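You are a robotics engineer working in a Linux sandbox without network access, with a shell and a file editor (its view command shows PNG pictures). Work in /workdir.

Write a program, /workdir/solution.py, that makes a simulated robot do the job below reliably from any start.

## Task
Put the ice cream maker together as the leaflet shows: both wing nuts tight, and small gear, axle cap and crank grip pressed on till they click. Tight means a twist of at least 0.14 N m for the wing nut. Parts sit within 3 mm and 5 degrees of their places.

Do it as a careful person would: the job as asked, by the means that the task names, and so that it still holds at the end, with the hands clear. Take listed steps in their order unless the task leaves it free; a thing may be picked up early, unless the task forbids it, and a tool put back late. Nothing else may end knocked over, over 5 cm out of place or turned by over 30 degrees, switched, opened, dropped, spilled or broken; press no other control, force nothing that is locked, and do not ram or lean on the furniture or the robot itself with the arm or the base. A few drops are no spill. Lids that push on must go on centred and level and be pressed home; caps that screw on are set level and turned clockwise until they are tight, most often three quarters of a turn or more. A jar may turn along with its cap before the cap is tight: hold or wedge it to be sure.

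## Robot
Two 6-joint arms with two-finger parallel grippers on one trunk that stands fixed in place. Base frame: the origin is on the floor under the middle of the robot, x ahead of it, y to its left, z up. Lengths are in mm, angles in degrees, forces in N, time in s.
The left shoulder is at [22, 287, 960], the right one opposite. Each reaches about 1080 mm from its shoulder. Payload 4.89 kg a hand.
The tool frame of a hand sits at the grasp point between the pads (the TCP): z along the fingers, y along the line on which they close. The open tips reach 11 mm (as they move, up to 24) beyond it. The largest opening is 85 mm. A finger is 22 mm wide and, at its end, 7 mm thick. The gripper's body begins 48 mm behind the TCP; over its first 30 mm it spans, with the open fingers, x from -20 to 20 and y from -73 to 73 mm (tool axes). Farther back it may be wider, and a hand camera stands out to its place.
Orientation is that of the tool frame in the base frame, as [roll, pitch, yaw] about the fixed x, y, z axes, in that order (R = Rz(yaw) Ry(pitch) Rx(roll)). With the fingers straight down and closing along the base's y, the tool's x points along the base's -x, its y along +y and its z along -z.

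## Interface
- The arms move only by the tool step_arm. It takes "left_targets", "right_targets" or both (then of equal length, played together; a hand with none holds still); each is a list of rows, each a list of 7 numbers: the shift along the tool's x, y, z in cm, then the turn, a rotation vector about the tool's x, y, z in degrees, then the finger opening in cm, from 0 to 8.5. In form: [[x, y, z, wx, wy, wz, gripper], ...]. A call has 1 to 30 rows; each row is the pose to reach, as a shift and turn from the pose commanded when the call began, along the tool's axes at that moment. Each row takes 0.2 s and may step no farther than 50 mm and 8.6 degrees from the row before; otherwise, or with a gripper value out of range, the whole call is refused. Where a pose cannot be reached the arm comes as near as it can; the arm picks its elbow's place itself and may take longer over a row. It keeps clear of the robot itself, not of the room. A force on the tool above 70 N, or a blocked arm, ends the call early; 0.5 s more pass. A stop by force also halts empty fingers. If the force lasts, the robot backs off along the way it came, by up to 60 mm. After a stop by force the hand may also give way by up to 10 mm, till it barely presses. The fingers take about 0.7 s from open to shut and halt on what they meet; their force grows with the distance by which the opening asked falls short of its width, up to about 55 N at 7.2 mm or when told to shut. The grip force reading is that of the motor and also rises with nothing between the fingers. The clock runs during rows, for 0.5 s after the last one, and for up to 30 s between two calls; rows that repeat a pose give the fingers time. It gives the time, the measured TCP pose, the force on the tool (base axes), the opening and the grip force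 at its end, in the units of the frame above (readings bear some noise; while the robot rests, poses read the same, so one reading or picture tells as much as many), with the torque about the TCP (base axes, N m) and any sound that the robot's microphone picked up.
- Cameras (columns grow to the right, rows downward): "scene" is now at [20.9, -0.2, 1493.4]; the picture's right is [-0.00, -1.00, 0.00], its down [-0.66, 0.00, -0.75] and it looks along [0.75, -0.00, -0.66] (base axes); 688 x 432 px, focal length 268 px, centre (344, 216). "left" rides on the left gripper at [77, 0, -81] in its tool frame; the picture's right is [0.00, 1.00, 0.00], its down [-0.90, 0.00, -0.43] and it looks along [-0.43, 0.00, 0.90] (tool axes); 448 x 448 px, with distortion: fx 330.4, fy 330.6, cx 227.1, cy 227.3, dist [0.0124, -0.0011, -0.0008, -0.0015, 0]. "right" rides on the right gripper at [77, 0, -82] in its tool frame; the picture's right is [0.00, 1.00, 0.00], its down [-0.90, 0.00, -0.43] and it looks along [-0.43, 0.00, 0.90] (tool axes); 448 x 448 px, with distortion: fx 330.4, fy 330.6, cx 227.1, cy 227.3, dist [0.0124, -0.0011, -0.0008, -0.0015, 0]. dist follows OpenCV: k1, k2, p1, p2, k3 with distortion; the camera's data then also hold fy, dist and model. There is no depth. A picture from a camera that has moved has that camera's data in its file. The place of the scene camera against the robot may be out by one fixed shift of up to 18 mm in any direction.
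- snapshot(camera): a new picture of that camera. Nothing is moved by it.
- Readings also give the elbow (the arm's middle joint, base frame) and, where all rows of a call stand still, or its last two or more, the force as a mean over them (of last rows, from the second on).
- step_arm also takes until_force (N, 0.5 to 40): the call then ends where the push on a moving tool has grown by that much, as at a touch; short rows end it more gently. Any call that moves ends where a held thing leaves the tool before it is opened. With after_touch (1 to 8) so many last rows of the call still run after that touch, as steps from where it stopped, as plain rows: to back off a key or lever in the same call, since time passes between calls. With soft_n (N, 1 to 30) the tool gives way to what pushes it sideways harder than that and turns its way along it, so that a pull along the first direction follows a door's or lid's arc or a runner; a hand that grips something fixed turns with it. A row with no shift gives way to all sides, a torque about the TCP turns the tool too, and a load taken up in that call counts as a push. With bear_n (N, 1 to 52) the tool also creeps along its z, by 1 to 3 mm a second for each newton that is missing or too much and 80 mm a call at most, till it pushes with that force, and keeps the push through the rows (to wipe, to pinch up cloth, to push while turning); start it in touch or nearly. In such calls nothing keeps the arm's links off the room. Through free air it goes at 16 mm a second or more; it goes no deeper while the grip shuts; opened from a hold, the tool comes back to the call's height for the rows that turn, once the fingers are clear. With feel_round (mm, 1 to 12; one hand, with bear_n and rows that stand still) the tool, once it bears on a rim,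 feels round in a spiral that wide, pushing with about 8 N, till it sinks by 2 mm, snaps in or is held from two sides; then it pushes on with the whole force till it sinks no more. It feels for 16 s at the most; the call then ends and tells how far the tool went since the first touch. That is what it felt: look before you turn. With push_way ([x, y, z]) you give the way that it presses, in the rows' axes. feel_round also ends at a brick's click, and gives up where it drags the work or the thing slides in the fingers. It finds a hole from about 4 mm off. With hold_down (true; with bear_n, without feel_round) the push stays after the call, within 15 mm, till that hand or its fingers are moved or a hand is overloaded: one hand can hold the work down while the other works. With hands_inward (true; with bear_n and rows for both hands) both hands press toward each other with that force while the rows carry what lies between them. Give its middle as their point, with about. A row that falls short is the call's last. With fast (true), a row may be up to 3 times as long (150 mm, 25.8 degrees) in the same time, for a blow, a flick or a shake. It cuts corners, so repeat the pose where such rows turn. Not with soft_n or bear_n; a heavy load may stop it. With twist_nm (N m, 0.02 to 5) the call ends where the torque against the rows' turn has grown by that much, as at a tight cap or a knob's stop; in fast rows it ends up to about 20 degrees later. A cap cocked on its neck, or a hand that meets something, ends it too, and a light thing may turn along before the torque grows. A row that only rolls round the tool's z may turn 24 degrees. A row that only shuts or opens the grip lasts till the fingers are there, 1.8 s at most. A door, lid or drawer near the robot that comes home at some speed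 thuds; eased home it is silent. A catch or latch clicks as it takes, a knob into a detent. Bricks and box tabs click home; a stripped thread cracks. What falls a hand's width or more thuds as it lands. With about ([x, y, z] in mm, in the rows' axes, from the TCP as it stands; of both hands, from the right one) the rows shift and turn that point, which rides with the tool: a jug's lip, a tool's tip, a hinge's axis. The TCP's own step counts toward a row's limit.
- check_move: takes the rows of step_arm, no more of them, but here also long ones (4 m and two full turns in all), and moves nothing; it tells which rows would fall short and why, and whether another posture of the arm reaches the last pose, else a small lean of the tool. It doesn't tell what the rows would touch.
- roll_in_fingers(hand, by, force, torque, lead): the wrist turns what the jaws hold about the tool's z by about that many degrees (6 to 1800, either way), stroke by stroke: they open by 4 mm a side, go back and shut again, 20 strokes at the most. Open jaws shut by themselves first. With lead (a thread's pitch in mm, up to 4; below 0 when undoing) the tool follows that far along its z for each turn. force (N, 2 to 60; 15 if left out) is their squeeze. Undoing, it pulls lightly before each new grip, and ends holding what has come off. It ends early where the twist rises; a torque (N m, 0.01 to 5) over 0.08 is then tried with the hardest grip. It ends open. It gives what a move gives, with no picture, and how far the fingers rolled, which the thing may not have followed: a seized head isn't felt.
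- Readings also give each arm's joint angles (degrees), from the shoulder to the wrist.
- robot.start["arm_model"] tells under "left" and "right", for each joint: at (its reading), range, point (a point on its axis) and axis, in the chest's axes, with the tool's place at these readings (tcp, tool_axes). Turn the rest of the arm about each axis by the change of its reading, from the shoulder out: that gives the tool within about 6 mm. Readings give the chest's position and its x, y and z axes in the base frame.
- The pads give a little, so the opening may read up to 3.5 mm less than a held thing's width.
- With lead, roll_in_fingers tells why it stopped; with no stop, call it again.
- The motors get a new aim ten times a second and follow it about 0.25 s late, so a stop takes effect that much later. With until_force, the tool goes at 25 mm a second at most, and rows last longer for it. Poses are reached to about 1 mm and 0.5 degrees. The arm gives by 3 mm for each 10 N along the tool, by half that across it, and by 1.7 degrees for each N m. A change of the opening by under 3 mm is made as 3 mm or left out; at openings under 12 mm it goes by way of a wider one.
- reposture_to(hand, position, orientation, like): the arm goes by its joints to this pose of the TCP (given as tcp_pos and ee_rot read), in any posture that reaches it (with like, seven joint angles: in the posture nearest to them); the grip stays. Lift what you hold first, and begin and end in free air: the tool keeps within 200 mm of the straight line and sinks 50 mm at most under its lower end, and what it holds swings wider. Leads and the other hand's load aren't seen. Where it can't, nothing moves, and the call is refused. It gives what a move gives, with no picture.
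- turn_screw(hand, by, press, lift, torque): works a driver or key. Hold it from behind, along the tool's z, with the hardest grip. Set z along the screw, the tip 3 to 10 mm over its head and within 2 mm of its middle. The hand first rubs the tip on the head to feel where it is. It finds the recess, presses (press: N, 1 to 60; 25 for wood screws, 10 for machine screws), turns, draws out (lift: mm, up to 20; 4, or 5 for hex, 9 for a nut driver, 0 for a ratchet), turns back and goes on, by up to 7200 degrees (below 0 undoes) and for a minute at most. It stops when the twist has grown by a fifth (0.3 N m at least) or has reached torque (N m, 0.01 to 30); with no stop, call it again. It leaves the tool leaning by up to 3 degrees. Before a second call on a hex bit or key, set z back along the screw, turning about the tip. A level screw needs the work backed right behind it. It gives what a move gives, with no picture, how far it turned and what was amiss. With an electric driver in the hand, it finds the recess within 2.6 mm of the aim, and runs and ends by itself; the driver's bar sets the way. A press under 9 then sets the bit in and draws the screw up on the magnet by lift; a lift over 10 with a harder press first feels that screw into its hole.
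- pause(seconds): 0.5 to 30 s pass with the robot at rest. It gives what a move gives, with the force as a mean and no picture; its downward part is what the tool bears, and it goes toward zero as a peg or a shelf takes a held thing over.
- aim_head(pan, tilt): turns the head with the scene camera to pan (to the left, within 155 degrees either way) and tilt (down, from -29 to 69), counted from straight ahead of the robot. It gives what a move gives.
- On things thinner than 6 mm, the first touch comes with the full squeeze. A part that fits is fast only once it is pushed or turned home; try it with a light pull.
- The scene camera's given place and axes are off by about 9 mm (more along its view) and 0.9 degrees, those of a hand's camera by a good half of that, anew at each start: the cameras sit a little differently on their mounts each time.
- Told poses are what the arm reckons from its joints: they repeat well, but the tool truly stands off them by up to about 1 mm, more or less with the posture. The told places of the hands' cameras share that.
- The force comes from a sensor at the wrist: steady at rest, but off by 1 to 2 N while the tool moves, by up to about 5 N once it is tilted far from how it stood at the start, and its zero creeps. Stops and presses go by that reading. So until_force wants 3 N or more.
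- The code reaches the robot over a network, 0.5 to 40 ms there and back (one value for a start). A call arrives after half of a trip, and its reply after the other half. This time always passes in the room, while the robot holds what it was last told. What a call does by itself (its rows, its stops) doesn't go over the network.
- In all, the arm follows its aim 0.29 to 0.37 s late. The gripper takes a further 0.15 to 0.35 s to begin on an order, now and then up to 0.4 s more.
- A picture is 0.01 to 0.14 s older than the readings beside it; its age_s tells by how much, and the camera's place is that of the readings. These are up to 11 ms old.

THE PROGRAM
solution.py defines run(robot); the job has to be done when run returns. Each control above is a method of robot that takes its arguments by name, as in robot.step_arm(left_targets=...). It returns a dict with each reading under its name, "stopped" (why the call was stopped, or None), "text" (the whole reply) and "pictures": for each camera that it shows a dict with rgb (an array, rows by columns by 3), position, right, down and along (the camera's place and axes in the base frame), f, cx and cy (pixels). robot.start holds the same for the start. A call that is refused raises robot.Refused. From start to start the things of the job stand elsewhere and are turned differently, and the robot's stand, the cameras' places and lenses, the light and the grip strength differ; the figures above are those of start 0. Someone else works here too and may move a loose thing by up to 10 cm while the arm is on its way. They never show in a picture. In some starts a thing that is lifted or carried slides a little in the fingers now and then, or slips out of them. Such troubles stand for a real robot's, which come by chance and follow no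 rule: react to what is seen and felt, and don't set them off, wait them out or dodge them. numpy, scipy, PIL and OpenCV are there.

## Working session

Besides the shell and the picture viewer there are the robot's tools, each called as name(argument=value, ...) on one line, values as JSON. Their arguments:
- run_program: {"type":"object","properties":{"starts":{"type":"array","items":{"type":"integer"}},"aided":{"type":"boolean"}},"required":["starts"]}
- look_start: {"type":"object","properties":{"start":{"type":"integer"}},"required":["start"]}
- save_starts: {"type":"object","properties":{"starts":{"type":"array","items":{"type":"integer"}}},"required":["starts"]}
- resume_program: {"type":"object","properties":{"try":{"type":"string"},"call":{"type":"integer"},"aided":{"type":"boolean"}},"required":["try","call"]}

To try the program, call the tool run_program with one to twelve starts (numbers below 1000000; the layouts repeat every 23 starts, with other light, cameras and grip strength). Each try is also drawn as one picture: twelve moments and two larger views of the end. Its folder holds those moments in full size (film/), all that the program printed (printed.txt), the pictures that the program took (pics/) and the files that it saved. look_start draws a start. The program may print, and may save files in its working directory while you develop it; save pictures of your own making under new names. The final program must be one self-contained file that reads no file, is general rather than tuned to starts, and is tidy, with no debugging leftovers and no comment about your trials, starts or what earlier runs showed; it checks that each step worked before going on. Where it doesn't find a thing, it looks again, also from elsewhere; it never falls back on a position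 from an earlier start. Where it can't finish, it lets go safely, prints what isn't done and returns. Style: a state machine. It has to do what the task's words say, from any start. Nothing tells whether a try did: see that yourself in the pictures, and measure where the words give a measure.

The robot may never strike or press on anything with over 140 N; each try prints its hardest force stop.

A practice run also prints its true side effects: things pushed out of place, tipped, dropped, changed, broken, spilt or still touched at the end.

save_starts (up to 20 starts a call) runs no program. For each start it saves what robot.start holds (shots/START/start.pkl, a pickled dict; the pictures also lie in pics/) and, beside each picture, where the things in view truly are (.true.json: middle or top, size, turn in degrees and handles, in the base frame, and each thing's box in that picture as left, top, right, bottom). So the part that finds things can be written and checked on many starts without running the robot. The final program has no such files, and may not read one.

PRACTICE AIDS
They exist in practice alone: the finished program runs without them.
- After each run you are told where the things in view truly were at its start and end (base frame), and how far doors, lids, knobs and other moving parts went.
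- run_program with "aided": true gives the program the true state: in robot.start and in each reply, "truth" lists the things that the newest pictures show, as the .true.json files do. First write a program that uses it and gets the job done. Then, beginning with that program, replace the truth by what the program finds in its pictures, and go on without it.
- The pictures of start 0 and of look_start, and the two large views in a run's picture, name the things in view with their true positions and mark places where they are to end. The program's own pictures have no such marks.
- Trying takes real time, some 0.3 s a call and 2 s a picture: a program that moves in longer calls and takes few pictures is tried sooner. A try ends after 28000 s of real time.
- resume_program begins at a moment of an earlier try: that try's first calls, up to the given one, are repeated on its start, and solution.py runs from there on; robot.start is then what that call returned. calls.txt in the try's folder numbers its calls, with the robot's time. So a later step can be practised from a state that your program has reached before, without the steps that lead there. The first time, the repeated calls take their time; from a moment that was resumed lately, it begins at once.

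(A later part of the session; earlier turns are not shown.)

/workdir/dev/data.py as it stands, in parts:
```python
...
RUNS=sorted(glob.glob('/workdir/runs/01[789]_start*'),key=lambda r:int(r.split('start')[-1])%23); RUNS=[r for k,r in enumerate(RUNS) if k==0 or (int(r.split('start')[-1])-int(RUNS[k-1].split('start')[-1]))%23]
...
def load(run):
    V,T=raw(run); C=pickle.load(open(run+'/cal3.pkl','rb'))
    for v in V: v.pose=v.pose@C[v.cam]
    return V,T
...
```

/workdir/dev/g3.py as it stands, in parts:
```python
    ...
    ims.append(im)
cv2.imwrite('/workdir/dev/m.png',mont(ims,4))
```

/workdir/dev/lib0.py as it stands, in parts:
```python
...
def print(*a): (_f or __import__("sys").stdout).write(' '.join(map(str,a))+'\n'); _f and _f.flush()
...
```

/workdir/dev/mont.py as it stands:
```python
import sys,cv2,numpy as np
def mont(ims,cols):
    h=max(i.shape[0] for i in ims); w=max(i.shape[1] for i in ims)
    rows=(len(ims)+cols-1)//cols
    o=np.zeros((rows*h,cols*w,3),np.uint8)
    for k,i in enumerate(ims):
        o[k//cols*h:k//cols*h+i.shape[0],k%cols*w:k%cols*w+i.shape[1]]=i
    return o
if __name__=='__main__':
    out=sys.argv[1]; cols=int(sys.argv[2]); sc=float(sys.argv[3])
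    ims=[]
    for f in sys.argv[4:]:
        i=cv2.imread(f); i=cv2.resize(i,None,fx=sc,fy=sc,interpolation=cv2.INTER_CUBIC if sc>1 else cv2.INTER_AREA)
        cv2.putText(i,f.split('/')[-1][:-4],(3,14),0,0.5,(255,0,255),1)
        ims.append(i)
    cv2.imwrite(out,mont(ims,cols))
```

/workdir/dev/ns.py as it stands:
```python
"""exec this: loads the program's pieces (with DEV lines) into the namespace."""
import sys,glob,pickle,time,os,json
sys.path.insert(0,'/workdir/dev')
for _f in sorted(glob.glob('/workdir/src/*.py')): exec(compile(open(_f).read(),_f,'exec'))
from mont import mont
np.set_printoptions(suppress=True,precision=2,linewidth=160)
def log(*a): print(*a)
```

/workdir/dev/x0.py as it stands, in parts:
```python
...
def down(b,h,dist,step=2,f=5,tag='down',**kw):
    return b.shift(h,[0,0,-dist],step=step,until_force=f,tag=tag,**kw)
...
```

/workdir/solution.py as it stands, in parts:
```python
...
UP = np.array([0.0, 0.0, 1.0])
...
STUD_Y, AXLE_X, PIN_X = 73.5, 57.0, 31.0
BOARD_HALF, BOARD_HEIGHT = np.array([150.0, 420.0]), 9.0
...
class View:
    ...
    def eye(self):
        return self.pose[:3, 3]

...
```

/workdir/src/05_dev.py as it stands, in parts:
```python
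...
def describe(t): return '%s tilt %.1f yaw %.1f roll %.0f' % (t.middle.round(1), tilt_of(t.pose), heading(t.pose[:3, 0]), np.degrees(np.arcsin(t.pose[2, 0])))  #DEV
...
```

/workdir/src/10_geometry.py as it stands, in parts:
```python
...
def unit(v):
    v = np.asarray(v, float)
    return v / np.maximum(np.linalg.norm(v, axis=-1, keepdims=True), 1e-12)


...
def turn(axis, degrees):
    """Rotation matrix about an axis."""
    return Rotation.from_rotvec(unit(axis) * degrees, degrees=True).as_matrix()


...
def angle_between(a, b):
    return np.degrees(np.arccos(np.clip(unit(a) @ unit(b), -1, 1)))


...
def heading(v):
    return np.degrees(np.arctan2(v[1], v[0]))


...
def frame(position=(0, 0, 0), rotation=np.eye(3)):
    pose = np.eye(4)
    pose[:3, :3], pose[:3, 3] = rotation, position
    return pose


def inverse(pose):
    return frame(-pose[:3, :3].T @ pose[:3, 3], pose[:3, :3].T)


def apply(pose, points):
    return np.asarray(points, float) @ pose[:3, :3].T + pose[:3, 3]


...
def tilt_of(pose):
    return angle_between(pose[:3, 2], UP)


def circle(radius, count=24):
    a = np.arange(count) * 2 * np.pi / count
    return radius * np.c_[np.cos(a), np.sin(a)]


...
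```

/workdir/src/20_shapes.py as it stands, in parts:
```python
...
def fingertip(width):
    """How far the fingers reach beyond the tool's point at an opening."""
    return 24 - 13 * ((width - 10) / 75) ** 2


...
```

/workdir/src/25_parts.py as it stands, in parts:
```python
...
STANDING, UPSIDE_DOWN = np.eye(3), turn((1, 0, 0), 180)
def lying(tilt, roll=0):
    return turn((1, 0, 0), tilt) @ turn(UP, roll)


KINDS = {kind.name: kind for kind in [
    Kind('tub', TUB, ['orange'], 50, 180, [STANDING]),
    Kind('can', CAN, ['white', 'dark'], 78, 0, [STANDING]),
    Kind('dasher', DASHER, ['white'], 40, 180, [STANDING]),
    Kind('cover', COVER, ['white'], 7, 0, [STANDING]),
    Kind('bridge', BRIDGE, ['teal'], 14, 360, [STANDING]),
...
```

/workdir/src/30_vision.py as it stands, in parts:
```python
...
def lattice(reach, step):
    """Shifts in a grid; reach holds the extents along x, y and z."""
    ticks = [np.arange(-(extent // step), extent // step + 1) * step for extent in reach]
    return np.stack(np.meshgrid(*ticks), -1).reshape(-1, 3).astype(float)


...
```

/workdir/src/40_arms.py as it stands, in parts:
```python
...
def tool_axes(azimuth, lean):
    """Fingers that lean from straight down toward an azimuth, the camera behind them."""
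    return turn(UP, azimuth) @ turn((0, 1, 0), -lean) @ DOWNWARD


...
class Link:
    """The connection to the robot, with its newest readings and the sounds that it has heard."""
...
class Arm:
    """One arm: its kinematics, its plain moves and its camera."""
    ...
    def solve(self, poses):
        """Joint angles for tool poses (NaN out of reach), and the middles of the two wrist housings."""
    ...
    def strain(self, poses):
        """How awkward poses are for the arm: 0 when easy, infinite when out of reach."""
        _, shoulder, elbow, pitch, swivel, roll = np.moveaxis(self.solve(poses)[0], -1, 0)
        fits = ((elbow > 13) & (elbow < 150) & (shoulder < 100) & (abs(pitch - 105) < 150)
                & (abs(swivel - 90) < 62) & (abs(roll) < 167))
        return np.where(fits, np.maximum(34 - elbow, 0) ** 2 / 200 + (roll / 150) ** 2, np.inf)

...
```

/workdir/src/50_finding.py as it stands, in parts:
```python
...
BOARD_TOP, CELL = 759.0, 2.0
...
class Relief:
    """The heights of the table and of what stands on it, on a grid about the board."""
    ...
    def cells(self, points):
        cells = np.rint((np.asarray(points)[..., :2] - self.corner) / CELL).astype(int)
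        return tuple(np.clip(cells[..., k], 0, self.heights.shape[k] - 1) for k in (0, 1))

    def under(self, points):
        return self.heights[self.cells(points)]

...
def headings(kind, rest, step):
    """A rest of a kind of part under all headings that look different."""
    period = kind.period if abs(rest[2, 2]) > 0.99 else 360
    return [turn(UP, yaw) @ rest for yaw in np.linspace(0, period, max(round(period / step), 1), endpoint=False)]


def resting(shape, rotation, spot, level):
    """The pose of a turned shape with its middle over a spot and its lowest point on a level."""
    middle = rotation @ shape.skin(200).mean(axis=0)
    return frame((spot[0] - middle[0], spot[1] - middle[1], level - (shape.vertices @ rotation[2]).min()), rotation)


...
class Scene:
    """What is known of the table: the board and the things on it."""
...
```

```bash
cd /workdir && mv src/40_arms.py src/55_arms.py && mv src/50_finding.py src/40_finding.py
cat > src/60_space.py <<'E'
# ---------------------------------------------------------------- room for the hands

SPARE, READY, HOUSING = 11.0, 60.0, 64.0


def backed(tools, distance):
    """Tool poses drawn back along the fingers."""
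    return tools @ frame((0, 0, -distance))


def finger_points(opening, length=33):
    tip = fingertip(opening)
    return np.array([(x, side * (opening / 2 + y), tip - back) for back in range(0, length, 8) for side in (-1, 1)
                     for x in np.linspace(-11, 11, 5) for y in np.linspace(0, 13 if back else 7, 3)])


def body_points(opening):
    """Points on the linkage, the body and the camera of a hand."""
    links = [(x, side * y, z) for z in range(-20, -81, -15) for side in (-1, 1) for x in (-20, 0, 20)
             for y in np.linspace(opening / 2 * (z > -48),
                                  np.interp(z, (-65, -20), (62 + 0.13 * opening, opening / 2 + 25)), 4)]
    barrel = [(x, y, z) for z in range(-85, -250, -22) for x, y in circle(39, 12)]
    return np.vstack([links, barrel, lattice((30, 15, 15), 15) + (68, 0, -98)])


def clearance(relief, tools, points):
    """How high points that ride with the tool stay over a relief, for each of many tool poses."""
    gaps = [np.zeros(0)]
    for start in range(0, len(tools), 1000):
        some = tools[start:start + 1000]
        cloud = points @ some[:, :3, :3].transpose(0, 2, 1) + some[:, None, :3, 3]
        gaps.append((cloud[..., 2] - relief.under(cloud)).min(axis=1))
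    return np.concatenate(gaps)


class Space:
    """The room that a relief leaves to the hands; the leaflet and all beside the board count as walls."""

    def __init__(self, relief, board):
        x, y = (relief.corner[k] + CELL * np.arange(relief.heights.shape[k]) - board[k, 3] for k in (0, 1))
        walls = np.maximum(np.minimum(2.5 * (x[:, None] - 215) - BOARD_HEIGHT, 270), np.where(abs(y) > 500, 40, -99))
        self.relief = Relief(relief.corner, np.maximum(relief.heights, np.float32(board[2, 3] + walls)))
        self.tight, self.near, self.wide, self.roomy, self.far = map(self.relief.grown, (2, 6, 10, 22, 56))

    def wrist_gap(self, arm, tools):
        housings = np.nan_to_num(arm.solve(tools)[1])
        return (housings[..., 2] - self.far.under(housings)).min(axis=-1) - HOUSING

    def strain(self, arm, tools, lift):
        """The price for an arm of reaching tool poses from behind, and of rising from them."""
        poses = np.array([tools, backed(tools, READY), tools + (frame(UP * lift) - np.eye(4))])
        return np.where(self.wrist_gap(arm, tools) > 0, arm.strain(poses).max(axis=0), np.inf)

    def crowding(self, tools, width, spare=SPARE, sink=0.0):
        """The price of how near a hand comes to things as it opens, shuts and backs off from tool poses."""
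        fingers, body = finger_points(width + spare), body_points(width + spare)
        checks = [(self.tight, np.vstack([fingers, finger_points(width, 1)]), 0, 0.8 - sink, 2.0),
                  (self.wide, body, 0, 2, 12), (self.near, fingers, 0, -99, 0.5),
                  *[(self.near, fingers, back, 1, 4) for back in (READY / 2, READY)],
                  (self.wide, body, READY, 4, 12)]
        prices = np.zeros(len(tools))
        for relief, points, back, least, ample in checks:
            alive = np.isfinite(prices)
            gaps = clearance(relief, backed(tools[alive], back), points)
            prices[alive] += np.where(gaps < least, np.inf, 0.4 * np.clip((ample - gaps) / abs(ample), 0, 1))
        return prices

    def passable(self, arm, tools, points):
        """Which tool poses leave enough room for free travel."""
        return (clearance(self.roomy, tools, points) > 14) & (self.wrist_gap(arm, tools) > 5)

    def shown(self, spots, eyes):
        """For each eye, the share of the spots that it can see."""
        rays = unit(eyes[:, None] - spots)[:, :, None] * np.arange(14, 220, 3)[:, None] + spots[:, None]
        return np.all(rays[..., 2] > self.relief.under(rays), axis=2).mean(axis=1)

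    def free_spots(self, board, radius, count):
        """Spots on the mat with room around them, well apart."""
        spots = apply(board, lattice((150, 420, 0), 6))
        bare = (abs(self.relief.heights - board[2, 3]) < 1).astype(np.uint8)
        room = CELL * cv2.distanceTransform(bare, cv2.DIST_L2, 5)[self.relief.cells(spots)] - radius
        score = np.where(room > 12, np.minimum(room, 70) - abs(spots[:, 1]) / 40, -np.inf)
        chosen = []
        while len(chosen) < count and np.isfinite(score.max()):
            chosen.append(spots[np.argmax(score)])
            score[np.linalg.norm(spots - chosen[-1], axis=1) < 130] = -np.inf
        return chosen
E
cat > src/70_planning.py <<'E'
# ---------------------------------------------------------------- planning grasps

DETOUR, HOVER = 3.0, 158.0

# Tool poses in a part's frame that meet the same width; only exact ones serve to build the part in.
Grasps = namedtuple('Grasps', 'poses prices width exact')
# One carrying of a part: to a landing (its pose when let go) on the mat, or without one into the machine.
Hop = namedtuple('Hop', 'price arm grasp width landing')


def pinches(spot, width, depths, most_lean=56, azimuths=(0,), asides=(-7, -4, 0, 4, 7), floor=-99, price=0, exact=True):
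    """Grasps that have a spot of a part so deep behind the fingers' ends, and keep these over a floor."""
    poses, prices, tip = [], [], fingertip(width)
    for azimuth, lean in itertools.product(azimuths, range(-most_lean, most_lean + 1, 8)):
        axes = tool_axes(azimuth, lean)
        for depth, aside in itertools.product(depths, asides):
            pose = frame(spot - axes @ (aside, 0, tip - depth), axes)
            if apply(pose, [(-11, 0, tip), (11, 0, tip)])[:, 2].min() > floor:
                poses.append(pose)
                prices.append(price + 3 / depth + (aside / 9) ** 2)
    return Grasps(np.array(poses), np.array(prices), width, exact)


def wing_pinches():
    """Grasps on the two edges of one wing of a lying nut."""
    along, across = turn((0, 1, 0), 25)[:, 2], turn((0, 1, 0), 25)[:, 0]
    poses, prices = [], []
    for side, pitch, depth in itertools.product((-1, 1), (-16, -8, 0, 8), (3, 4.5)):
        axes = np.c_[along, side * across, (0, side, 0)] @ turn((0, 1, 0), pitch)
        poses.append(frame(12.5 * along + 5.3 * across - axes @ (-11, 0, fingertip(9) - depth), axes))
        prices.append(3 / depth + abs(pitch) / 20)
    return Grasps(np.array(poses), np.array(prices), 9.2, False)


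ROUND = range(0, 360, 15)
GRASPS = {
    'can': [pinches((0, 40.5, 78), 4.5, (12, 16), 32, asides=(0,), floor=0)],
    'dasher': [pinches((0, 0, 110), 9.6, (7,), 48, ROUND[:12], (0,))],
    'cover': [pinches((0, 0, 17.5), 23.6, (2, 3, 4.5), floor=12)],
    'bridge': [pinches((AXLE_X, 0, 27), 9.4, (8,), 48, ROUND, (0,), 10.5),
               *[pinches((0, y, 4.5), 28, (3, 5), 24, (-90, 90), price=0.5) for y in (-40, 40)]],
    'nut': [pinches((0, 0, 5), 14, (2, 3, 4), 32), wing_pinches(),
            pinches((0, 0, 14), 2.7, (2.5, 4), 16, floor=9.2, price=1),
            pinches((0, 0, 12.2), 33, (2, 3), 176, (90,), (-4, 0, 4), price=2, exact=False)],
    'bush': [pinches((0, 0, 12.5), 24, (2, 3, 4.5, 7), 176)],
    'spacer': [pinches((0, 0, 5), 24, (2, 3, 4), 120)],
    'gear': [pinches((0, 0, 5.5), 34.3, (2, 3, 4))],
    'wheel': [pinches((PIN_X, 0, 23), 7.8, (5, 8), 48, ROUND, (0,), 11.5)],
    'cap': [pinches((0, 0, 7.5), 18.2, (2, 3, 4.5, 6), 176)],
    'grip': [pinches((0, 0, 27), 22.6, (5, 8), 176)],
}

# How a part may be let go on the mat, and how it then rests.
SET_DOWNS = {name: [(STANDING, STANDING)] for name in GRASPS}
SET_DOWNS['dasher'] = []
SET_DOWNS['nut'] += [(lying(24), STANDING), (lying(84), lying(90))]
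for _name in ('bush', 'cap', 'grip'):
    SET_DOWNS[_name] += [(KINDS[_name].rests[-1], KINDS[_name].rests[-1])]


def alike(pose, period):
    """The poses that differ from a pose by a turn about its axis; a round part's first has its x level."""
    start = 0 if period else heading(pose[2, :2]) + 90
    return np.array([pose @ frame(rotation=turn(UP, start + angle)) for angle in range(0, 360, period or 15)])


def posture_price(tools, building):
    """Upright hands with level jaws are best; for building in, the camera should look straight down."""
    lean, skew = np.degrees(np.arccos(np.clip(-tools[:, 2, 2], -1, 1))), tools[:, 2, 1]
    sight = unit(tools[:, :3, :3] @ (-77, 0, 105))[:, 2]
    return np.where(lean < 72, (lean / 60) ** 2 + 6 * skew ** 2 + building * 1.5 * (1 - sight ** 2), np.inf)


def tool_prices(space, arms, tools, width, lift, building=False, spare=SPARE):
    """For each arm the prices of tool poses."""
    prices = np.tile(posture_price(tools, building), (len(arms), 1))
    alive = np.isfinite(prices[0])
    prices[:, alive] += [space.strain(arm, tools[alive], lift) for arm in arms]
    alive = np.isfinite(prices).any(axis=0)
    prices[:, alive] += space.crowding(tools[alive], width, spare)
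    return prices


def grasp_prices(space, arms, families, poses, lift=READY, building=False):
    """For each arm and grasp the price of the best of a part's alike poses, and which that is."""
    tables = []
    for family in families:
        tools = poses[:, None] @ family.poses
        prices = np.full((len(arms), *tools.shape[:2]), np.inf)
        if family.exact or not building:
            prices = tool_prices(space, arms, tools.reshape(-1, 4, 4), family.width, lift, building).reshape(prices.shape)
        tables.append(prices + family.prices / 2)
    table = np.concatenate(tables, axis=2)
    return table.min(axis=1), table.argmin(axis=1)


def landings(space, board, kind):
    """The ways to set a part down on the mat, each as its pose when let go and its pose at rest."""
    spots = space.free_spots(board, kind.shape.radius, 5)
    for spot, (let_go, rest) in itertools.product(spots, SET_DOWNS[kind.name]):
        for yawed in headings(kind, let_go, 30):
            yield tuple(resting(kind.shape, rotation, spot, board[2, 3]) for rotation in (yawed, yawed @ let_go.T @ rest))


def plan_hop(space, board, arms, thing, goals, lift):
    """The first hop of the cheapest way for a loose part into one of its goal poses, or None."""
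    kind, families = thing.kind, GRASPS[thing.kind.name]
    starts = alike(thing.pose, kind.period)
    take, which = grasp_prices(space, arms, families, starts)
    puts, stops = [grasp_prices(space, arms, families, goals, lift, True)[0]], [None]
    if (take + puts[0]).min() > DETOUR + 2.5:
        ways = list(landings(space, board, kind))
        put = np.array([grasp_prices(space, arms, families, alike(way[0], kind.period))[0] for way in ways])
        retake = np.array([put[k] if np.allclose(*way) else grasp_prices(space, arms, families, alike(way[1], kind.period))[0]
                           for k, way in enumerate(ways)])
        onward = puts[0]
        for _ in range(3 * bool(ways)):
            via = put + DETOUR + (retake + onward).min(axis=(1, 2))[:, None, None]
            onward = np.minimum(puts[0], via.min(axis=0))
        puts, stops = puts + list(via if ways else []), stops + [way[0] for way in ways]
    totals = take + np.array(puts)
    stop, arm, grasp = np.unravel_index(np.argmin(totals), totals.shape)
    if not np.isfinite(totals[stop, arm, grasp]):
        return None
    pose, width = [(pose, family.width) for family in families for pose in family.poses][grasp]
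    return Hop(totals[stop, arm, grasp], arms[arm], inverse(thing.pose) @ starts[which[arm, grasp]] @ pose, width, stops[stop])
E
cat >> src/25_parts.py <<'E'

# The leaflet's steps. A part's seat is where its foot comes to rest in the tub's frame. On the way down
# it passes gates: each is the part that it has to be centred on, and the height at which they meet.
Step = namedtuple('Step', 'title name seat gates fastening')
STEPS = [
    Step('cream can', 'can', (0, 0, 12), [('tub', 20)], None),
    Step('dasher', 'dasher', (0, 0, 15), [('can', 90), ('can', 20)], None),
    Step('can cover', 'cover', (0, 0, 84), [('dasher', 136), ('can', 90)], None),
    Step('gear bridge', 'bridge', (0, 0, 108), [('tub', 130)], None),
    Step('left wing nut', 'nut', (0, STUD_Y, 123), [('bridge', 130)], 'screw'),
    Step('right wing nut', 'nut', (0, -STUD_Y, 123), [('bridge', 130)], 'screw'),
    Step('flanged bush', 'bush', (0, 0, 109), [('dasher', 136), ('bridge', 116.7)], None),
    Step('wheel spacer', 'spacer', (AXLE_X, 0, 117), [('bridge', 147)], None),
    Step('small gear', 'gear', (0, 0, 127), [('bridge', 136)], 'press'),
    Step('crank wheel', 'wheel', (AXLE_X, 0, 126), [('bridge', 147), ('gear', 136)], None),
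    Step('axle cap', 'cap', (AXLE_X, 0, 138), [('bridge', 147)], 'press'),
    Step('crank grip', 'grip', (AXLE_X + PIN_X, 0, 139), [('wheel', 156)], 'press'),
]
E
python3 - <<'E'
s=open('src/55_arms.py').read()
s=s.replace("(abs(swivel - 90) < 62)","(abs(swivel - 90) < 68)").replace("np.maximum(34 - elbow, 0) ** 2 / 200 + (roll / 150) ** 2","np.maximum(34 - elbow, 0) ** 2 / 300 + (roll / 250) ** 2")
open('src/55_arms.py','w').write(s)
E
cat > dev/t_plan.py <<'E'
exec(open('/workdir/dev/ns.py').read()); exec(open('/workdir/dev/data.py').read())
cv2.setNumThreads(1)
class R: start=pickle.load(open('/workdir/shots/0/start.pkl','rb'))
L=Link(R); arms=[Arm(L,h) for h in('left','right')]
def td(arm,T):
    q=arm.solve(T)[0]; return 'ln%.0f%s el%.0f ro%.0f'%(angle_between(T[:3,2],-UP),'^' if T[2,0]>0 else 'v',q[2],q[5])
for i in map(int,sys.argv[1:]):
    board,poses=pickle.load(open(RUNS[i]+'/scene.pkl','rb')); scene=Scene(board); t0=time.time()
    for t,p in zip(scene.things,poses): t.pose=p
    out=[]
    for st in STEPS:
        th=[t for t in scene.things if t.kind.name==st.name and not t.built_in][0]; seat=scene.tub.pose@frame(st.seat)
        if scene.tub.pose[0,0]<0: seat=scene.tub.pose@frame(rotation=turn(UP,180))@frame(st.seat)
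        goals=alike(seat,0 if st.name=='nut' else th.kind.period); lift=max(HOVER,st.gates[0][1]+20)-st.seat[2]; s='';t1=time.time()
        for k in range(4):
            space=Space(scene.relief(th),board); hop=plan_hop(space,board,arms,th,goals,lift)
            if hop is None: s+=' NONE '+describe(th); break
            s+=' [%s %.1f w%.0f %s'%(hop.arm.name[0],hop.price,hop.width,td(hop.arm,th.pose@hop.grasp))
            if hop.landing is None:
                P=tool_prices(space,[hop.arm],goals@hop.grasp,hop.width,lift,True)[0]; s+=' > %s]'%td(hop.arm,goals[np.argmin(P)]@hop.grasp); break
            G=alike(hop.landing,th.kind.period); P=tool_prices(space,[hop.arm],G@hop.grasp,hop.width,READY)[0]
            s+=' > mat %.0f %s]'%(tilt_of(hop.landing),td(hop.arm,G[np.argmin(P)]@hop.grasp))
            th.pose=[w[1] for w in landings(space,board,th.kind) if np.allclose(w[0],hop.landing)][0]
        th.pose=seat; th.built_in=True
        if os.environ.get('V') or 'mat' in s or 'NONE' in s or hop.price>5: out.append('\n   %s%s %.0fs'%(st.name,s,time.time()-t1))
    print(i,scene.tub.pose[:2,3].round(),round(time.time()-t0),'s',*out,flush=True)
E
V=1 OMP_NUM_THREADS=1 python3 dev/t_plan.py 0 4
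```

```text
0 [841. -50.] 20 s 
   can [l 0.7 w4 ln16^ el48 ro42 > ln16^ el48 ro103] 0s 
   dasher [l 1.1 w10 ln24^ el58 ro-52 > ln24^ el49 ro125] 0s 
   cover [l 1.9 w24 ln16^ el38 ro60 > ln16^ el41 ro125] 0s 
   bridge [r 1.6 w9 ln20^ el42 ro-151 > ln32^ el56 ro-149] 0s 
   nut [l 9.0 w9 ln17^ el101 ro159 > mat 24 ln59^ el44 ro16] [l 2.0 w14 ln8^ el50 ro-18 > ln8^ el38 ro106] 9s 
   nut NONE [963.7  86.2 757. ] tilt 90.9 yaw -133.5 roll -1 8s 
   bush [l 2.4 w24 ln16^ el58 ro-4 > ln16^ el38 ro124] 1s 
   spacer [l 2.8 w24 ln23^ el69 ro44 > ln24^ el37 ro147] 0s 
   gear [r 1.5 w34 ln0v el84 ro10 > ln0v el36 ro16] 0s 
   wheel [r 1.3 w8 ln16^ el80 ro-45 > ln16^ el32 ro164] 0s 
   cap [r 1.6 w18 ln16^ el88 ro1 > ln16^ el35 ro-142] 1s 
   grip [r 2.7 w23 ln29v el59 ro167 > ln56^ el45 ro-136] 0s
4 [840.  -1.] 12 s 
   can [l 0.7 w4 ln8^ el50 ro6 > ln8^ el49 ro89] 0s 
   dasher [l 1.1 w10 ln16^ el67 ro-45 > ln16^ el52 ro138] 0s 
   cover [l 1.5 w24 ln8^ el47 ro-1 > ln8^ el38 ro118] 0s 
   bridge [r 1.2 w9 ln24^ el60 ro103 > ln24^ el37 ro120] 0s 
   nut [l 7.9 w9 ln3v el84 ro-15 > mat 24 ln66^ el83 ro-32] [l 1.5 w14 ln0^ el95 ro-5 > ln0v el41 ro-4] 9s 
   nut [r 1.6 w14 ln0^ el55 ro85 > ln0v el41 ro4] 0s 
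   bush [l 2.1 w24 ln8^ el73 ro7 > ln8^ el38 ro123] 1s 
   spacer [l 2.8 w24 ln16^ el46 ro48 > ln16^ el36 ro159] 0s 
   gear [r 1.8 w34 ln8^ el61 ro-7 > ln8^ el39 ro126] 0s 
   wheel [r 1.7 w8 ln24^ el100 ro140 > ln24^ el37 ro152] 0s 
   cap [r 1.8 w18 ln16^ el85 ro-8 > ln16^ el36 ro161] 1s 
   grip [r 3.2 w23 ln29^ el66 ro0 > ln56v el66 ro2] 0s
```

```bash
cd /workdir && cat /tmp/f0.txt /tmp/f1.txt | sort -n | tail -7 | cut -c1-260; (OMP_NUM_THREADS=1 python3 dev/t_plan.py $(seq 0 2 22) > /tmp/p0.txt 2>&1 &) ; OMP_NUM_THREADS=1 python3 dev/t_plan.py $(seq 1 2 22) > /tmp/p1.txt 2>&1; sleep 25; cat /tmp/p0.txt /tmp/p1.txt | grep -v "^   nut \[l [789]\.. w9 [^[]*\[l [12]\.. w14 [^[]*$"
```

```text
13 61 min (np.float64(0.71), 'can') BAD spacer [ 0.8  0.1 -0.4] tilt 6/0 yaw 0   (nut close 0.84 .7] tilt 90.3 yaw -164.8 roll -1 true tilt 90)   (nut close 0.86 5.8] tilt 90.0 yaw 139.6 roll -2 true tilt 90)
14 61 min (np.float64(0.65), 'grip')   (nut close 0.69 765.7] tilt 89.5 yaw 72.0 roll 1 true tilt 90)   (nut close 0.64 .5] tilt 10.5 yaw 144.5 roll -10 true tilt 10)
15 53 min (np.float64(0.76), 'can')   (nut close 0.86 6.3] tilt 91.4 yaw -38.5 roll -2 true tilt 90)   (nut close 0.86 7.2] tilt 91.4 yaw -114.4 roll 1 true tilt 90)
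16 61 min (np.float64(0.66), 'tub')   (nut close 0.77 766.1] tilt 88.1 yaw 75.3 roll 1 true tilt 90)   (nut close 0.82 . ] tilt 90.9 yaw -179.3 roll -1 true tilt 90)
17 68 min (np.float64(0.72), 'tub')   (nut close 0.81 66.3] tilt 91.5 yaw -94.2 roll 1 true tilt 90) BAD nut [1.  1.1 0.8] tilt 85/90 yaw 1
18 65 min (np.float64(0.71), 'dasher')   (nut close 0.78 65.6] tilt 90.1 yaw -59.3 roll 4 true tilt 90)   (nut close 0.69  767.9] tilt 1.7 yaw 0.3 roll -2 true tilt 0)
19 46 min (np.float64(0.74), 'wheel')   (nut close 0.87 765.8] tilt 89.9 yaw -7.8 roll 1 true tilt 90)   (nut close 0.84 .8] tilt 89.8 yaw -131.6 roll -1 true tilt 90)
0 [841. -50.] 26 s 
   nut NONE [963.7  86.2 757. ] tilt 90.9 yaw -133.5 roll -1 10s
2 [ 891. -100.] 20 s 
   nut [l 8.5 w9 ln0v el83 ro-22 > mat 24 ln66^ el43 ro-42] [r 2.5 w14 ln16^ el54 ro45 > ln16^ el38 ro138] 9s 
   nut NONE [664.1 291.9 755.8] tilt 121.5 yaw -145.9 roll 1 8s 
   spacer [l 7.3 w24 ln5v el78 ro67 > mat 0 ln0v el54 ro0] [r 2.9 w24 ln16^ el45 ro17 > ln16^ el33 ro163] 1s
4 [840.  -1.] 12 s 
6 [890.  50.] 26 s 
   nut [l 15.1 w33 ln25v el121 ro-18 > mat 84 ln4^ el70 ro13] [r 8.4 w9 ln0^ el47 ro3 > mat 24 ln66^ el82 ro26] [r 2.4 w14 ln16^ el63 ro0 > ln16^ el36 ro133] 16s
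8 [890.  50.] 18 s 
   nut NONE [681.1 417.1 758.7] tilt 141.5 yaw -79.5 roll -4 7s
10 [839. 100.] 19 s 
   nut NONE [950.  393.4 757. ] tilt 86.5 yaw -17.1 roll -20 8s
12 [889.   0.] 17 s 
   nut NONE [1010.5  226.7  757.1] tilt 93.5 yaw 1.2 roll 1 7s
14 [841. 100.] 10 s 
   nut NONE [729.3 343.8 765.7] tilt 89.5 yaw 72.0 roll 1 7s
16 [840. -50.] 16 s 
   nut [l 7.6 w9 ln2v el111 ro-71 > mat 24 ln66^ el66 ro-43] [r 1.5 w14 ln0^ el69 ro54 > ln0v el48 ro-8] 6s
18 [841.  99.] 10 s 
   grip [r 6.2 w23 ln27^ el43 ro50 > mat 86 ln161v elnan ro149] [l 2.1 w23 ln46v el81 ro2 > ln40^ el44 ro-127] 3s
20 [840. -49.] 12 s 
   nut [l 7.9 w9 ln3^ el55 ro-154 > mat 24 ln66^ el64 ro-42] [r 1.5 w14 ln0^ el71 ro54 > ln0^ el48 ro1] 5s
22 [841. 100.] 20 s 
   nut [l 15.2 w33 ln1v el114 ro13 > mat 84 ln36^ el41 ro46] [l 8.0 w9 ln0^ el68 ro36 > mat 24 ln66^ el56 ro15] [l 2.0 w14 ln8^ el59 ro-9 > ln8^ el39 ro110] 10s 
   grip [r 5.7 w23 ln4v el65 ro3 > mat 86 ln6v el78 ro-81] [l 2.2 w23 ln46v el70 ro-62 > ln40^ el48 ro-133] 3s
1 [840.  -1.] 26 s 
   nut [l 7.6 w9 ln1v el107 ro58 > mat 24 ln66^ el75 ro-49] [r 1.5 w14 ln0^ el62 ro57 > ln0^ el40 ro-2] 10s
3 [890. -50.] 20 s 
   nut [r 8.9 w9 ln1v el54 ro-11 > mat 24 ln66^ el76 ro-65] [l 2.7 w14 ln16^ el43 ro-118 > ln16^ el34 ro128] 8s 
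   bush [l 8.4 w24 ln26v el76 ro-106 > mat 0 ln64^ el55 ro-78] [r 2.4 w24 ln8v el67 ro-8 > ln8v el32 ro-7] 10s
5 [840. -50.] 19 s 
   nut [l 13.4 w9 ln25^ el54 ro-12 > mat 84 ln14^ el45 ro-1] [l 8.0 w9 ln0^ el65 ro-3 > mat 24 ln66^ el64 ro-42] [l 2.0 w14 ln8^ el64 ro-7 > ln8^ el37 ro100] 16s
7 [842.   0.] 11 s 
   nut NONE [956.  276.6 756.2] tilt 87.0 yaw 121.8 roll -2 8s
9 [840. -51.] 20 s 
   nut [l 7.7 w9 ln2v el41 ro-49 > mat 24 ln66^ el64 ro-42] [r 1.5 w14 ln0^ el71 ro54 > ln0v el48 ro-6] 9s
11 [891.  50.] 20 s 
   nut [l 9.3 w9 ln6^ el68 ro101 > mat 24 ln66^ el69 ro-113] [r 2.6 w14 ln16^ el46 ro-118 > ln16^ el37 ro136] 8s 
   wheel [l 4.9 w8 ln0^ el39 ro1 > mat 0 ln0^ el91 ro7] [l 1.5 w8 ln32^ el54 ro-17 > ln32^ el37 ro148] 2s
13 [840.  99.] 19 s 
15 [891. 100.] 18 s 
   bridge NONE [ 939.8 -155.2  787.5] tilt 5.2 yaw -162.7 roll 2 0s 
   nut NONE [836.  219.6 766.3] tilt 91.4 yaw -38.5 roll -2 7s 
17 [841. -99.] 15 s 
   nut [r 7.9 w9 ln2v el46 ro17 > mat 24 ln66^ el49 ro-5] [r 2.0 w14 ln8^ el80 ro-32 > ln8^ el40 ro114] 7s 
   nut NONE [955.  204.1 757.8] tilt 84.5 yaw 62.2 roll 1 5s
19 [840.  -0.] 14 s 
   nut [l 7.6 w9 ln1v el110 ro-27 > mat 24 ln66^ el74 ro-48] [r 1.5 w14 ln0^ el63 ro57 > ln0v el40 ro2] 6s
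21 [890.  -0.] 14 s 
   nut [l 9.3 w33 ln26^ el61 ro-47 > mat 24 ln40v el86 ro-32] [l 2.2 w14 ln8^ el46 ro56 > ln8^ el33 ro137] 5s 
   nut [l 8.3 w9 ln0v el101 ro-68 > mat 24 ln66^ el67 ro-54] [r 2.2 w14 ln8^ el45 ro54 > ln8^ el34 ro144] 5s 
   grip NONE [ 916.5 -114.5  769.8] tilt 86.9 yaw -103.3 roll -6 3s
```

```bash
cd /workdir && cat > dev/t_why.py <<'E'
exec(open('/workdir/dev/ns.py').read()); exec(open('/workdir/dev/data.py').read())
class R: start=pickle.load(open('/workdir/shots/0/start.pkl','rb'))
L=Link(R); arms=[Arm(L,h) for h in('left','right')]
ims=[]
for a in sys.argv[1:]:
    i,k=map(int,a.split(':'))
    board,poses=pickle.load(open(RUNS[i]+'/scene.pkl','rb')); scene=Scene(board)
    for t,p in zip(scene.things,poses): t.pose=p
    if scene.tub.pose[0,0]<0: scene.tub.pose=scene.tub.pose@frame(rotation=turn(UP,180))
    for st in STEPS[:k+1]:
        th=[t for t in scene.things if t.kind.name==st.name and not t.built_in][0]
        if st is not STEPS[k]: th.pose=scene.tub.pose@frame(st.seat); th.built_in=True
    sp=Space(scene.relief(th),board); print('==',i,st.title,describe(th),'board',board[:2,3].round())
    for f in GRASPS[th.kind.name]:
        T=(alike(th.pose,th.kind.period)[:,None]@f.poses).reshape(-1,4,4); T=T[np.isfinite(posture_price(T,False))]
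        if not len(T): continue
        F,B=finger_points(f.width+SPARE),body_points(f.width+SPARE)
        g=np.c_[clearance(sp.tight,T,np.vstack([F,finger_points(f.width,1)]))-.8,clearance(sp.wide,T,B)-2,clearance(sp.near,backed(T,30),F)-1,clearance(sp.wide,backed(T,60),B)-4]
        s=np.min([sp.strain(a,T,60) for a in arms],0); ok=np.isfinite(s)
        for tag,m in(('reach',ok),('no-reach',~ok)):
            if m.any():
                j=np.flatnonzero(m)[np.argmax(g[m].min(1))]; print('  w',f.width,tag,m.sum(),'gaps',g[j].round(1),'lean %.0f az %.0f'%(angle_between(T[j,:3,2],-UP),heading(T[j,:3,2])),'q',arms[0].solve(T[j])[0].round())
    H=scene.relief().heights; c=scene.ground.cells(th.middle); p=H[c[0]-45:c[0]+45,c[1]-45:c[1]+45][::-1,::-1]
    im=cv2.resize(cv2.applyColorMap((np.sqrt((p-749).clip(0,130)/130)*255).astype(np.uint8),cv2.COLORMAP_TURBO),(270,270),interpolation=cv2.INTER_NEAREST); cv2.putText(im,a,(5,20),0,.7,(255,255,255),2); ims.append(im)
while len(ims)%4: ims.append(ims[0]*0)
cv2.imwrite('/workdir/dev/m.png',np.vstack([np.hstack(ims[k:k+4]) for k in range(0,len(ims),4)]))
E
python3 dev/t_why.py 0:5 2:5 8:5 10:5 12:5 14:4 7:5 15:3 15:5 17:5 21:11 2>&1 | cut -c1-150
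```

```text
== 0 right wing nut [963.7  86.2 757. ] tilt 90.9 yaw -133.5 roll -1 board [790. -50.]
  w 9.2 reach 6 gaps [-4.3 18.8 16.7 81.5] lean 17 az -65 q [  7.  77.  22. 108.  76. -60.]
  w 9.2 no-reach 10 gaps [ 1.9 -0.1 31.7 62.9] lean 1 az -5 q [ 11.  nan  nan  nan  90. -57.]
  w 33 reach 68 gaps [-7.2 31.6 23.4 88.5] lean 11 az -40 q [ 11.  78.  19. 107.  85. -32.]
  w 33 no-reach 148 gaps [-4.3 12.3 25.8 65. ] lean 5 az 128 q [ 13.  nan  nan  nan  93. -30.]
== 2 right wing nut [664.1 291.9 755.8] tilt 121.5 yaw -145.9 roll 1 board [ 840. -100.]
  w 9.2 reach 16 gaps [-8.9 20.4 18.1 48. ] lean 25 az -67 q [-11.  32. 117. 154.  66. -42.]
  w 33 reach 204 gaps [-2.8 26.1 23.1 49.7] lean 34 az -58 q [-14.  35. 120. 166.  58. 114.]
  w 33 no-reach 12 gaps [ -4.5 -30.7   8.2 -22.9] lean 66 az -57 q [-25.  51. 124. 193.  26. 111.]
== 8 right wing nut [681.1 417.1 758.7] tilt 141.5 yaw -79.5 roll -4 board [840.  50.]
  w 9.2 reach 6 gaps [-13.3   4.2   7.8  44.7] lean 45 az 19 q [-11.  45. 128. 218.  95. -28.]
  w 9.2 no-reach 10 gaps [-15.1  -8.7   3.3  26.4] lean 52 az 13 q [-14.  51. 129. 232.  90. -30.]
  w 33 reach 84 gaps [-2.1 23.5 22.2 68.9] lean 38 az 15 q [-11.  40. 126. 203.  93.  -3.]
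  w 33 no-reach 132 gaps [-2.1 23.5 22.2 68.9] lean 38 az 15 q [-11.  40. 126. 203.  93. 177.]
== 10 right wing nut [950.  393.4 757. ] tilt 86.5 yaw -17.1 roll -20 board [790. 100.]
  w 9.2 no-reach 16 gaps [-3.4  2.1 26.7  6.5] lean 20 az 174 q [-5. nan nan nan 94. 44.]
  w 33 no-reach 216 gaps [-8.7 -4.4  7.5  7.1] lean 57 az 86 q [   7.   83.   21.   99.  147. -107.]
== 12 right wing nut [1010.5  226.7  757.1] tilt 93.5 yaw 1.2 roll 1 board [840.   1.]
  w 9.2 no-reach 16 gaps [-5.6 36.4 24.4 90. ] lean 4 az -120 q [ 3. nan nan nan 86. 69.]
  w 33 no-reach 216 gaps [-5.4 13.9 25.7 72.8] lean 3 az -65 q [ 3. nan nan nan 88. 95.]
== 14 left wing nut [729.3 343.8 765.7] tilt 89.5 yaw 72.0 roll 1 board [791.  99.]
  w 9.2 reach 8 gaps [-33.8   6.5  -4.3  66.8] lean 8 az -38 q [ -6.  38.  98. 141.  84. 131.]
  w 9.2 no-reach 8 gaps [ 3.2 18.8 32.8 61.3] lean 9 az 9 q [  -6.   38.   98.  145.   90. -179.]
  w 33 reach 150 gaps [-1.  15.1 17.  36.5] lean 55 az -18 q [-15.  50. 121. 221.  64. 159.]
  w 33 no-reach 66 gaps [-1.2  9.1 13.  24.4] lean 63 az -18 q [-16.  56. 120. 234.  60. 162.]
== 7 right wing nut [956.  276.6 756.2] tilt 87.0 yaw 121.8 roll -2 board [792.   0.]
  w 9.2 reach 6 gaps [-7.2 32.2 22.1 89.2] lean 10 az 41 q [   2.   67.   40.  116.   97. -122.]
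  w 9.2 no-reach 10 gaps [ 2.9 -4.1 32.3 82.7] lean 11 az 5 q [   1.   68.   41.  120.   91. -172.]
  w 33 reach 76 gaps [-6.  29.7 25.1 92.6] lean 2 az -28 q [  0.  74.  26. 101.  89.  32.]
  w 33 no-reach 140 gaps [-4.2 -4.2 24.6 21.7] lean 15 az -142 q [-2. nan nan nan 81. 28.]
== 15 gear bridge [ 939.8 -155.2  787.5] tilt 5.2 yaw -162.7 roll 2 board [840. 100.]
  w 9.4 reach 163 gaps [22.  47.  41.4 89. ] lean 33 az 55 q [ 35.  nan  nan  nan 123. -99.]
  w 9.4 no-reach 149 gaps [ 23.   51.8  50.9 103.3] lean 22 az -129 q [ 22.  nan  nan  nan  69. -96.]
  w 28 no-reach 140 gaps [ 11.1  45.6  35.9 103.3] lean 5 az 128 q [ 24.  nan  nan  nan  92. 131.]
  w 28 no-reach 140 gaps [  4.5  45.7  35.2 103.6] lean 4 az -103 q [ 26.  nan  nan  nan  86. 133.]
== 15 right wing nut [701.  424.2 767.2] tilt 91.4 yaw -114.4 roll 1 board [840. 100.]
  w 9.2 reach 16 gaps [  3.9  45.4  33.8 103. ] lean 7 az 130 q [-12.  37.  96. 129.  96. -61.]
  w 33 reach 168 gaps [  4.3  45.   35.4 102.9] lean 3 az -34 q [-13.  35. 101. 139.  87. -38.]
  w 33 no-reach 48 gaps [-0.3 21.3 15.4 49.8] lean 59 az -25 q [-30.  51. 126. 221.  45. 144.]
== 17 right wing nut [955.  204.1 757.8] tilt 84.5 yaw 62.2 roll 1 board [791. -99.]
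  w 9.2 reach 4 gaps [-6.1 32.3 23.  88.8] lean 13 az -37 q [  4.  68.  41. 120.  83. 132.]
  w 9.2 no-reach 12 gaps [ 4.1 14.9 33.2 90.4] lean 14 az -7 q [   4.   68.   41.  122.   89. -178.]
  w 33 reach 72 gaps [-4.8 35.6 26.3 93.4] lean 4 az -5 q [  5.  76.  21. 101.  90. -22.]
  w 33 no-reach 144 gaps [-2.8  9.  27.6 40.4] lean 13 az 146 q [  7.  nan  nan  nan  96. -20.]
== 21 crank grip [ 916.5 -114.5  769.8] tilt 86.9 yaw -103.3 roll -6 board [840.  -1.]
  w 22.6 reach 1020 gaps [-9.5  2.9 11.5 45.7] lean 45 az 66 q [  35.   nan   nan   nan  134. -159.]
  w 22.6 no-reach 1900 gaps [-9.9  2.8 10.  41.1] lean 48 az 99 q [  33.   nan   nan   nan  123. -144.]
```

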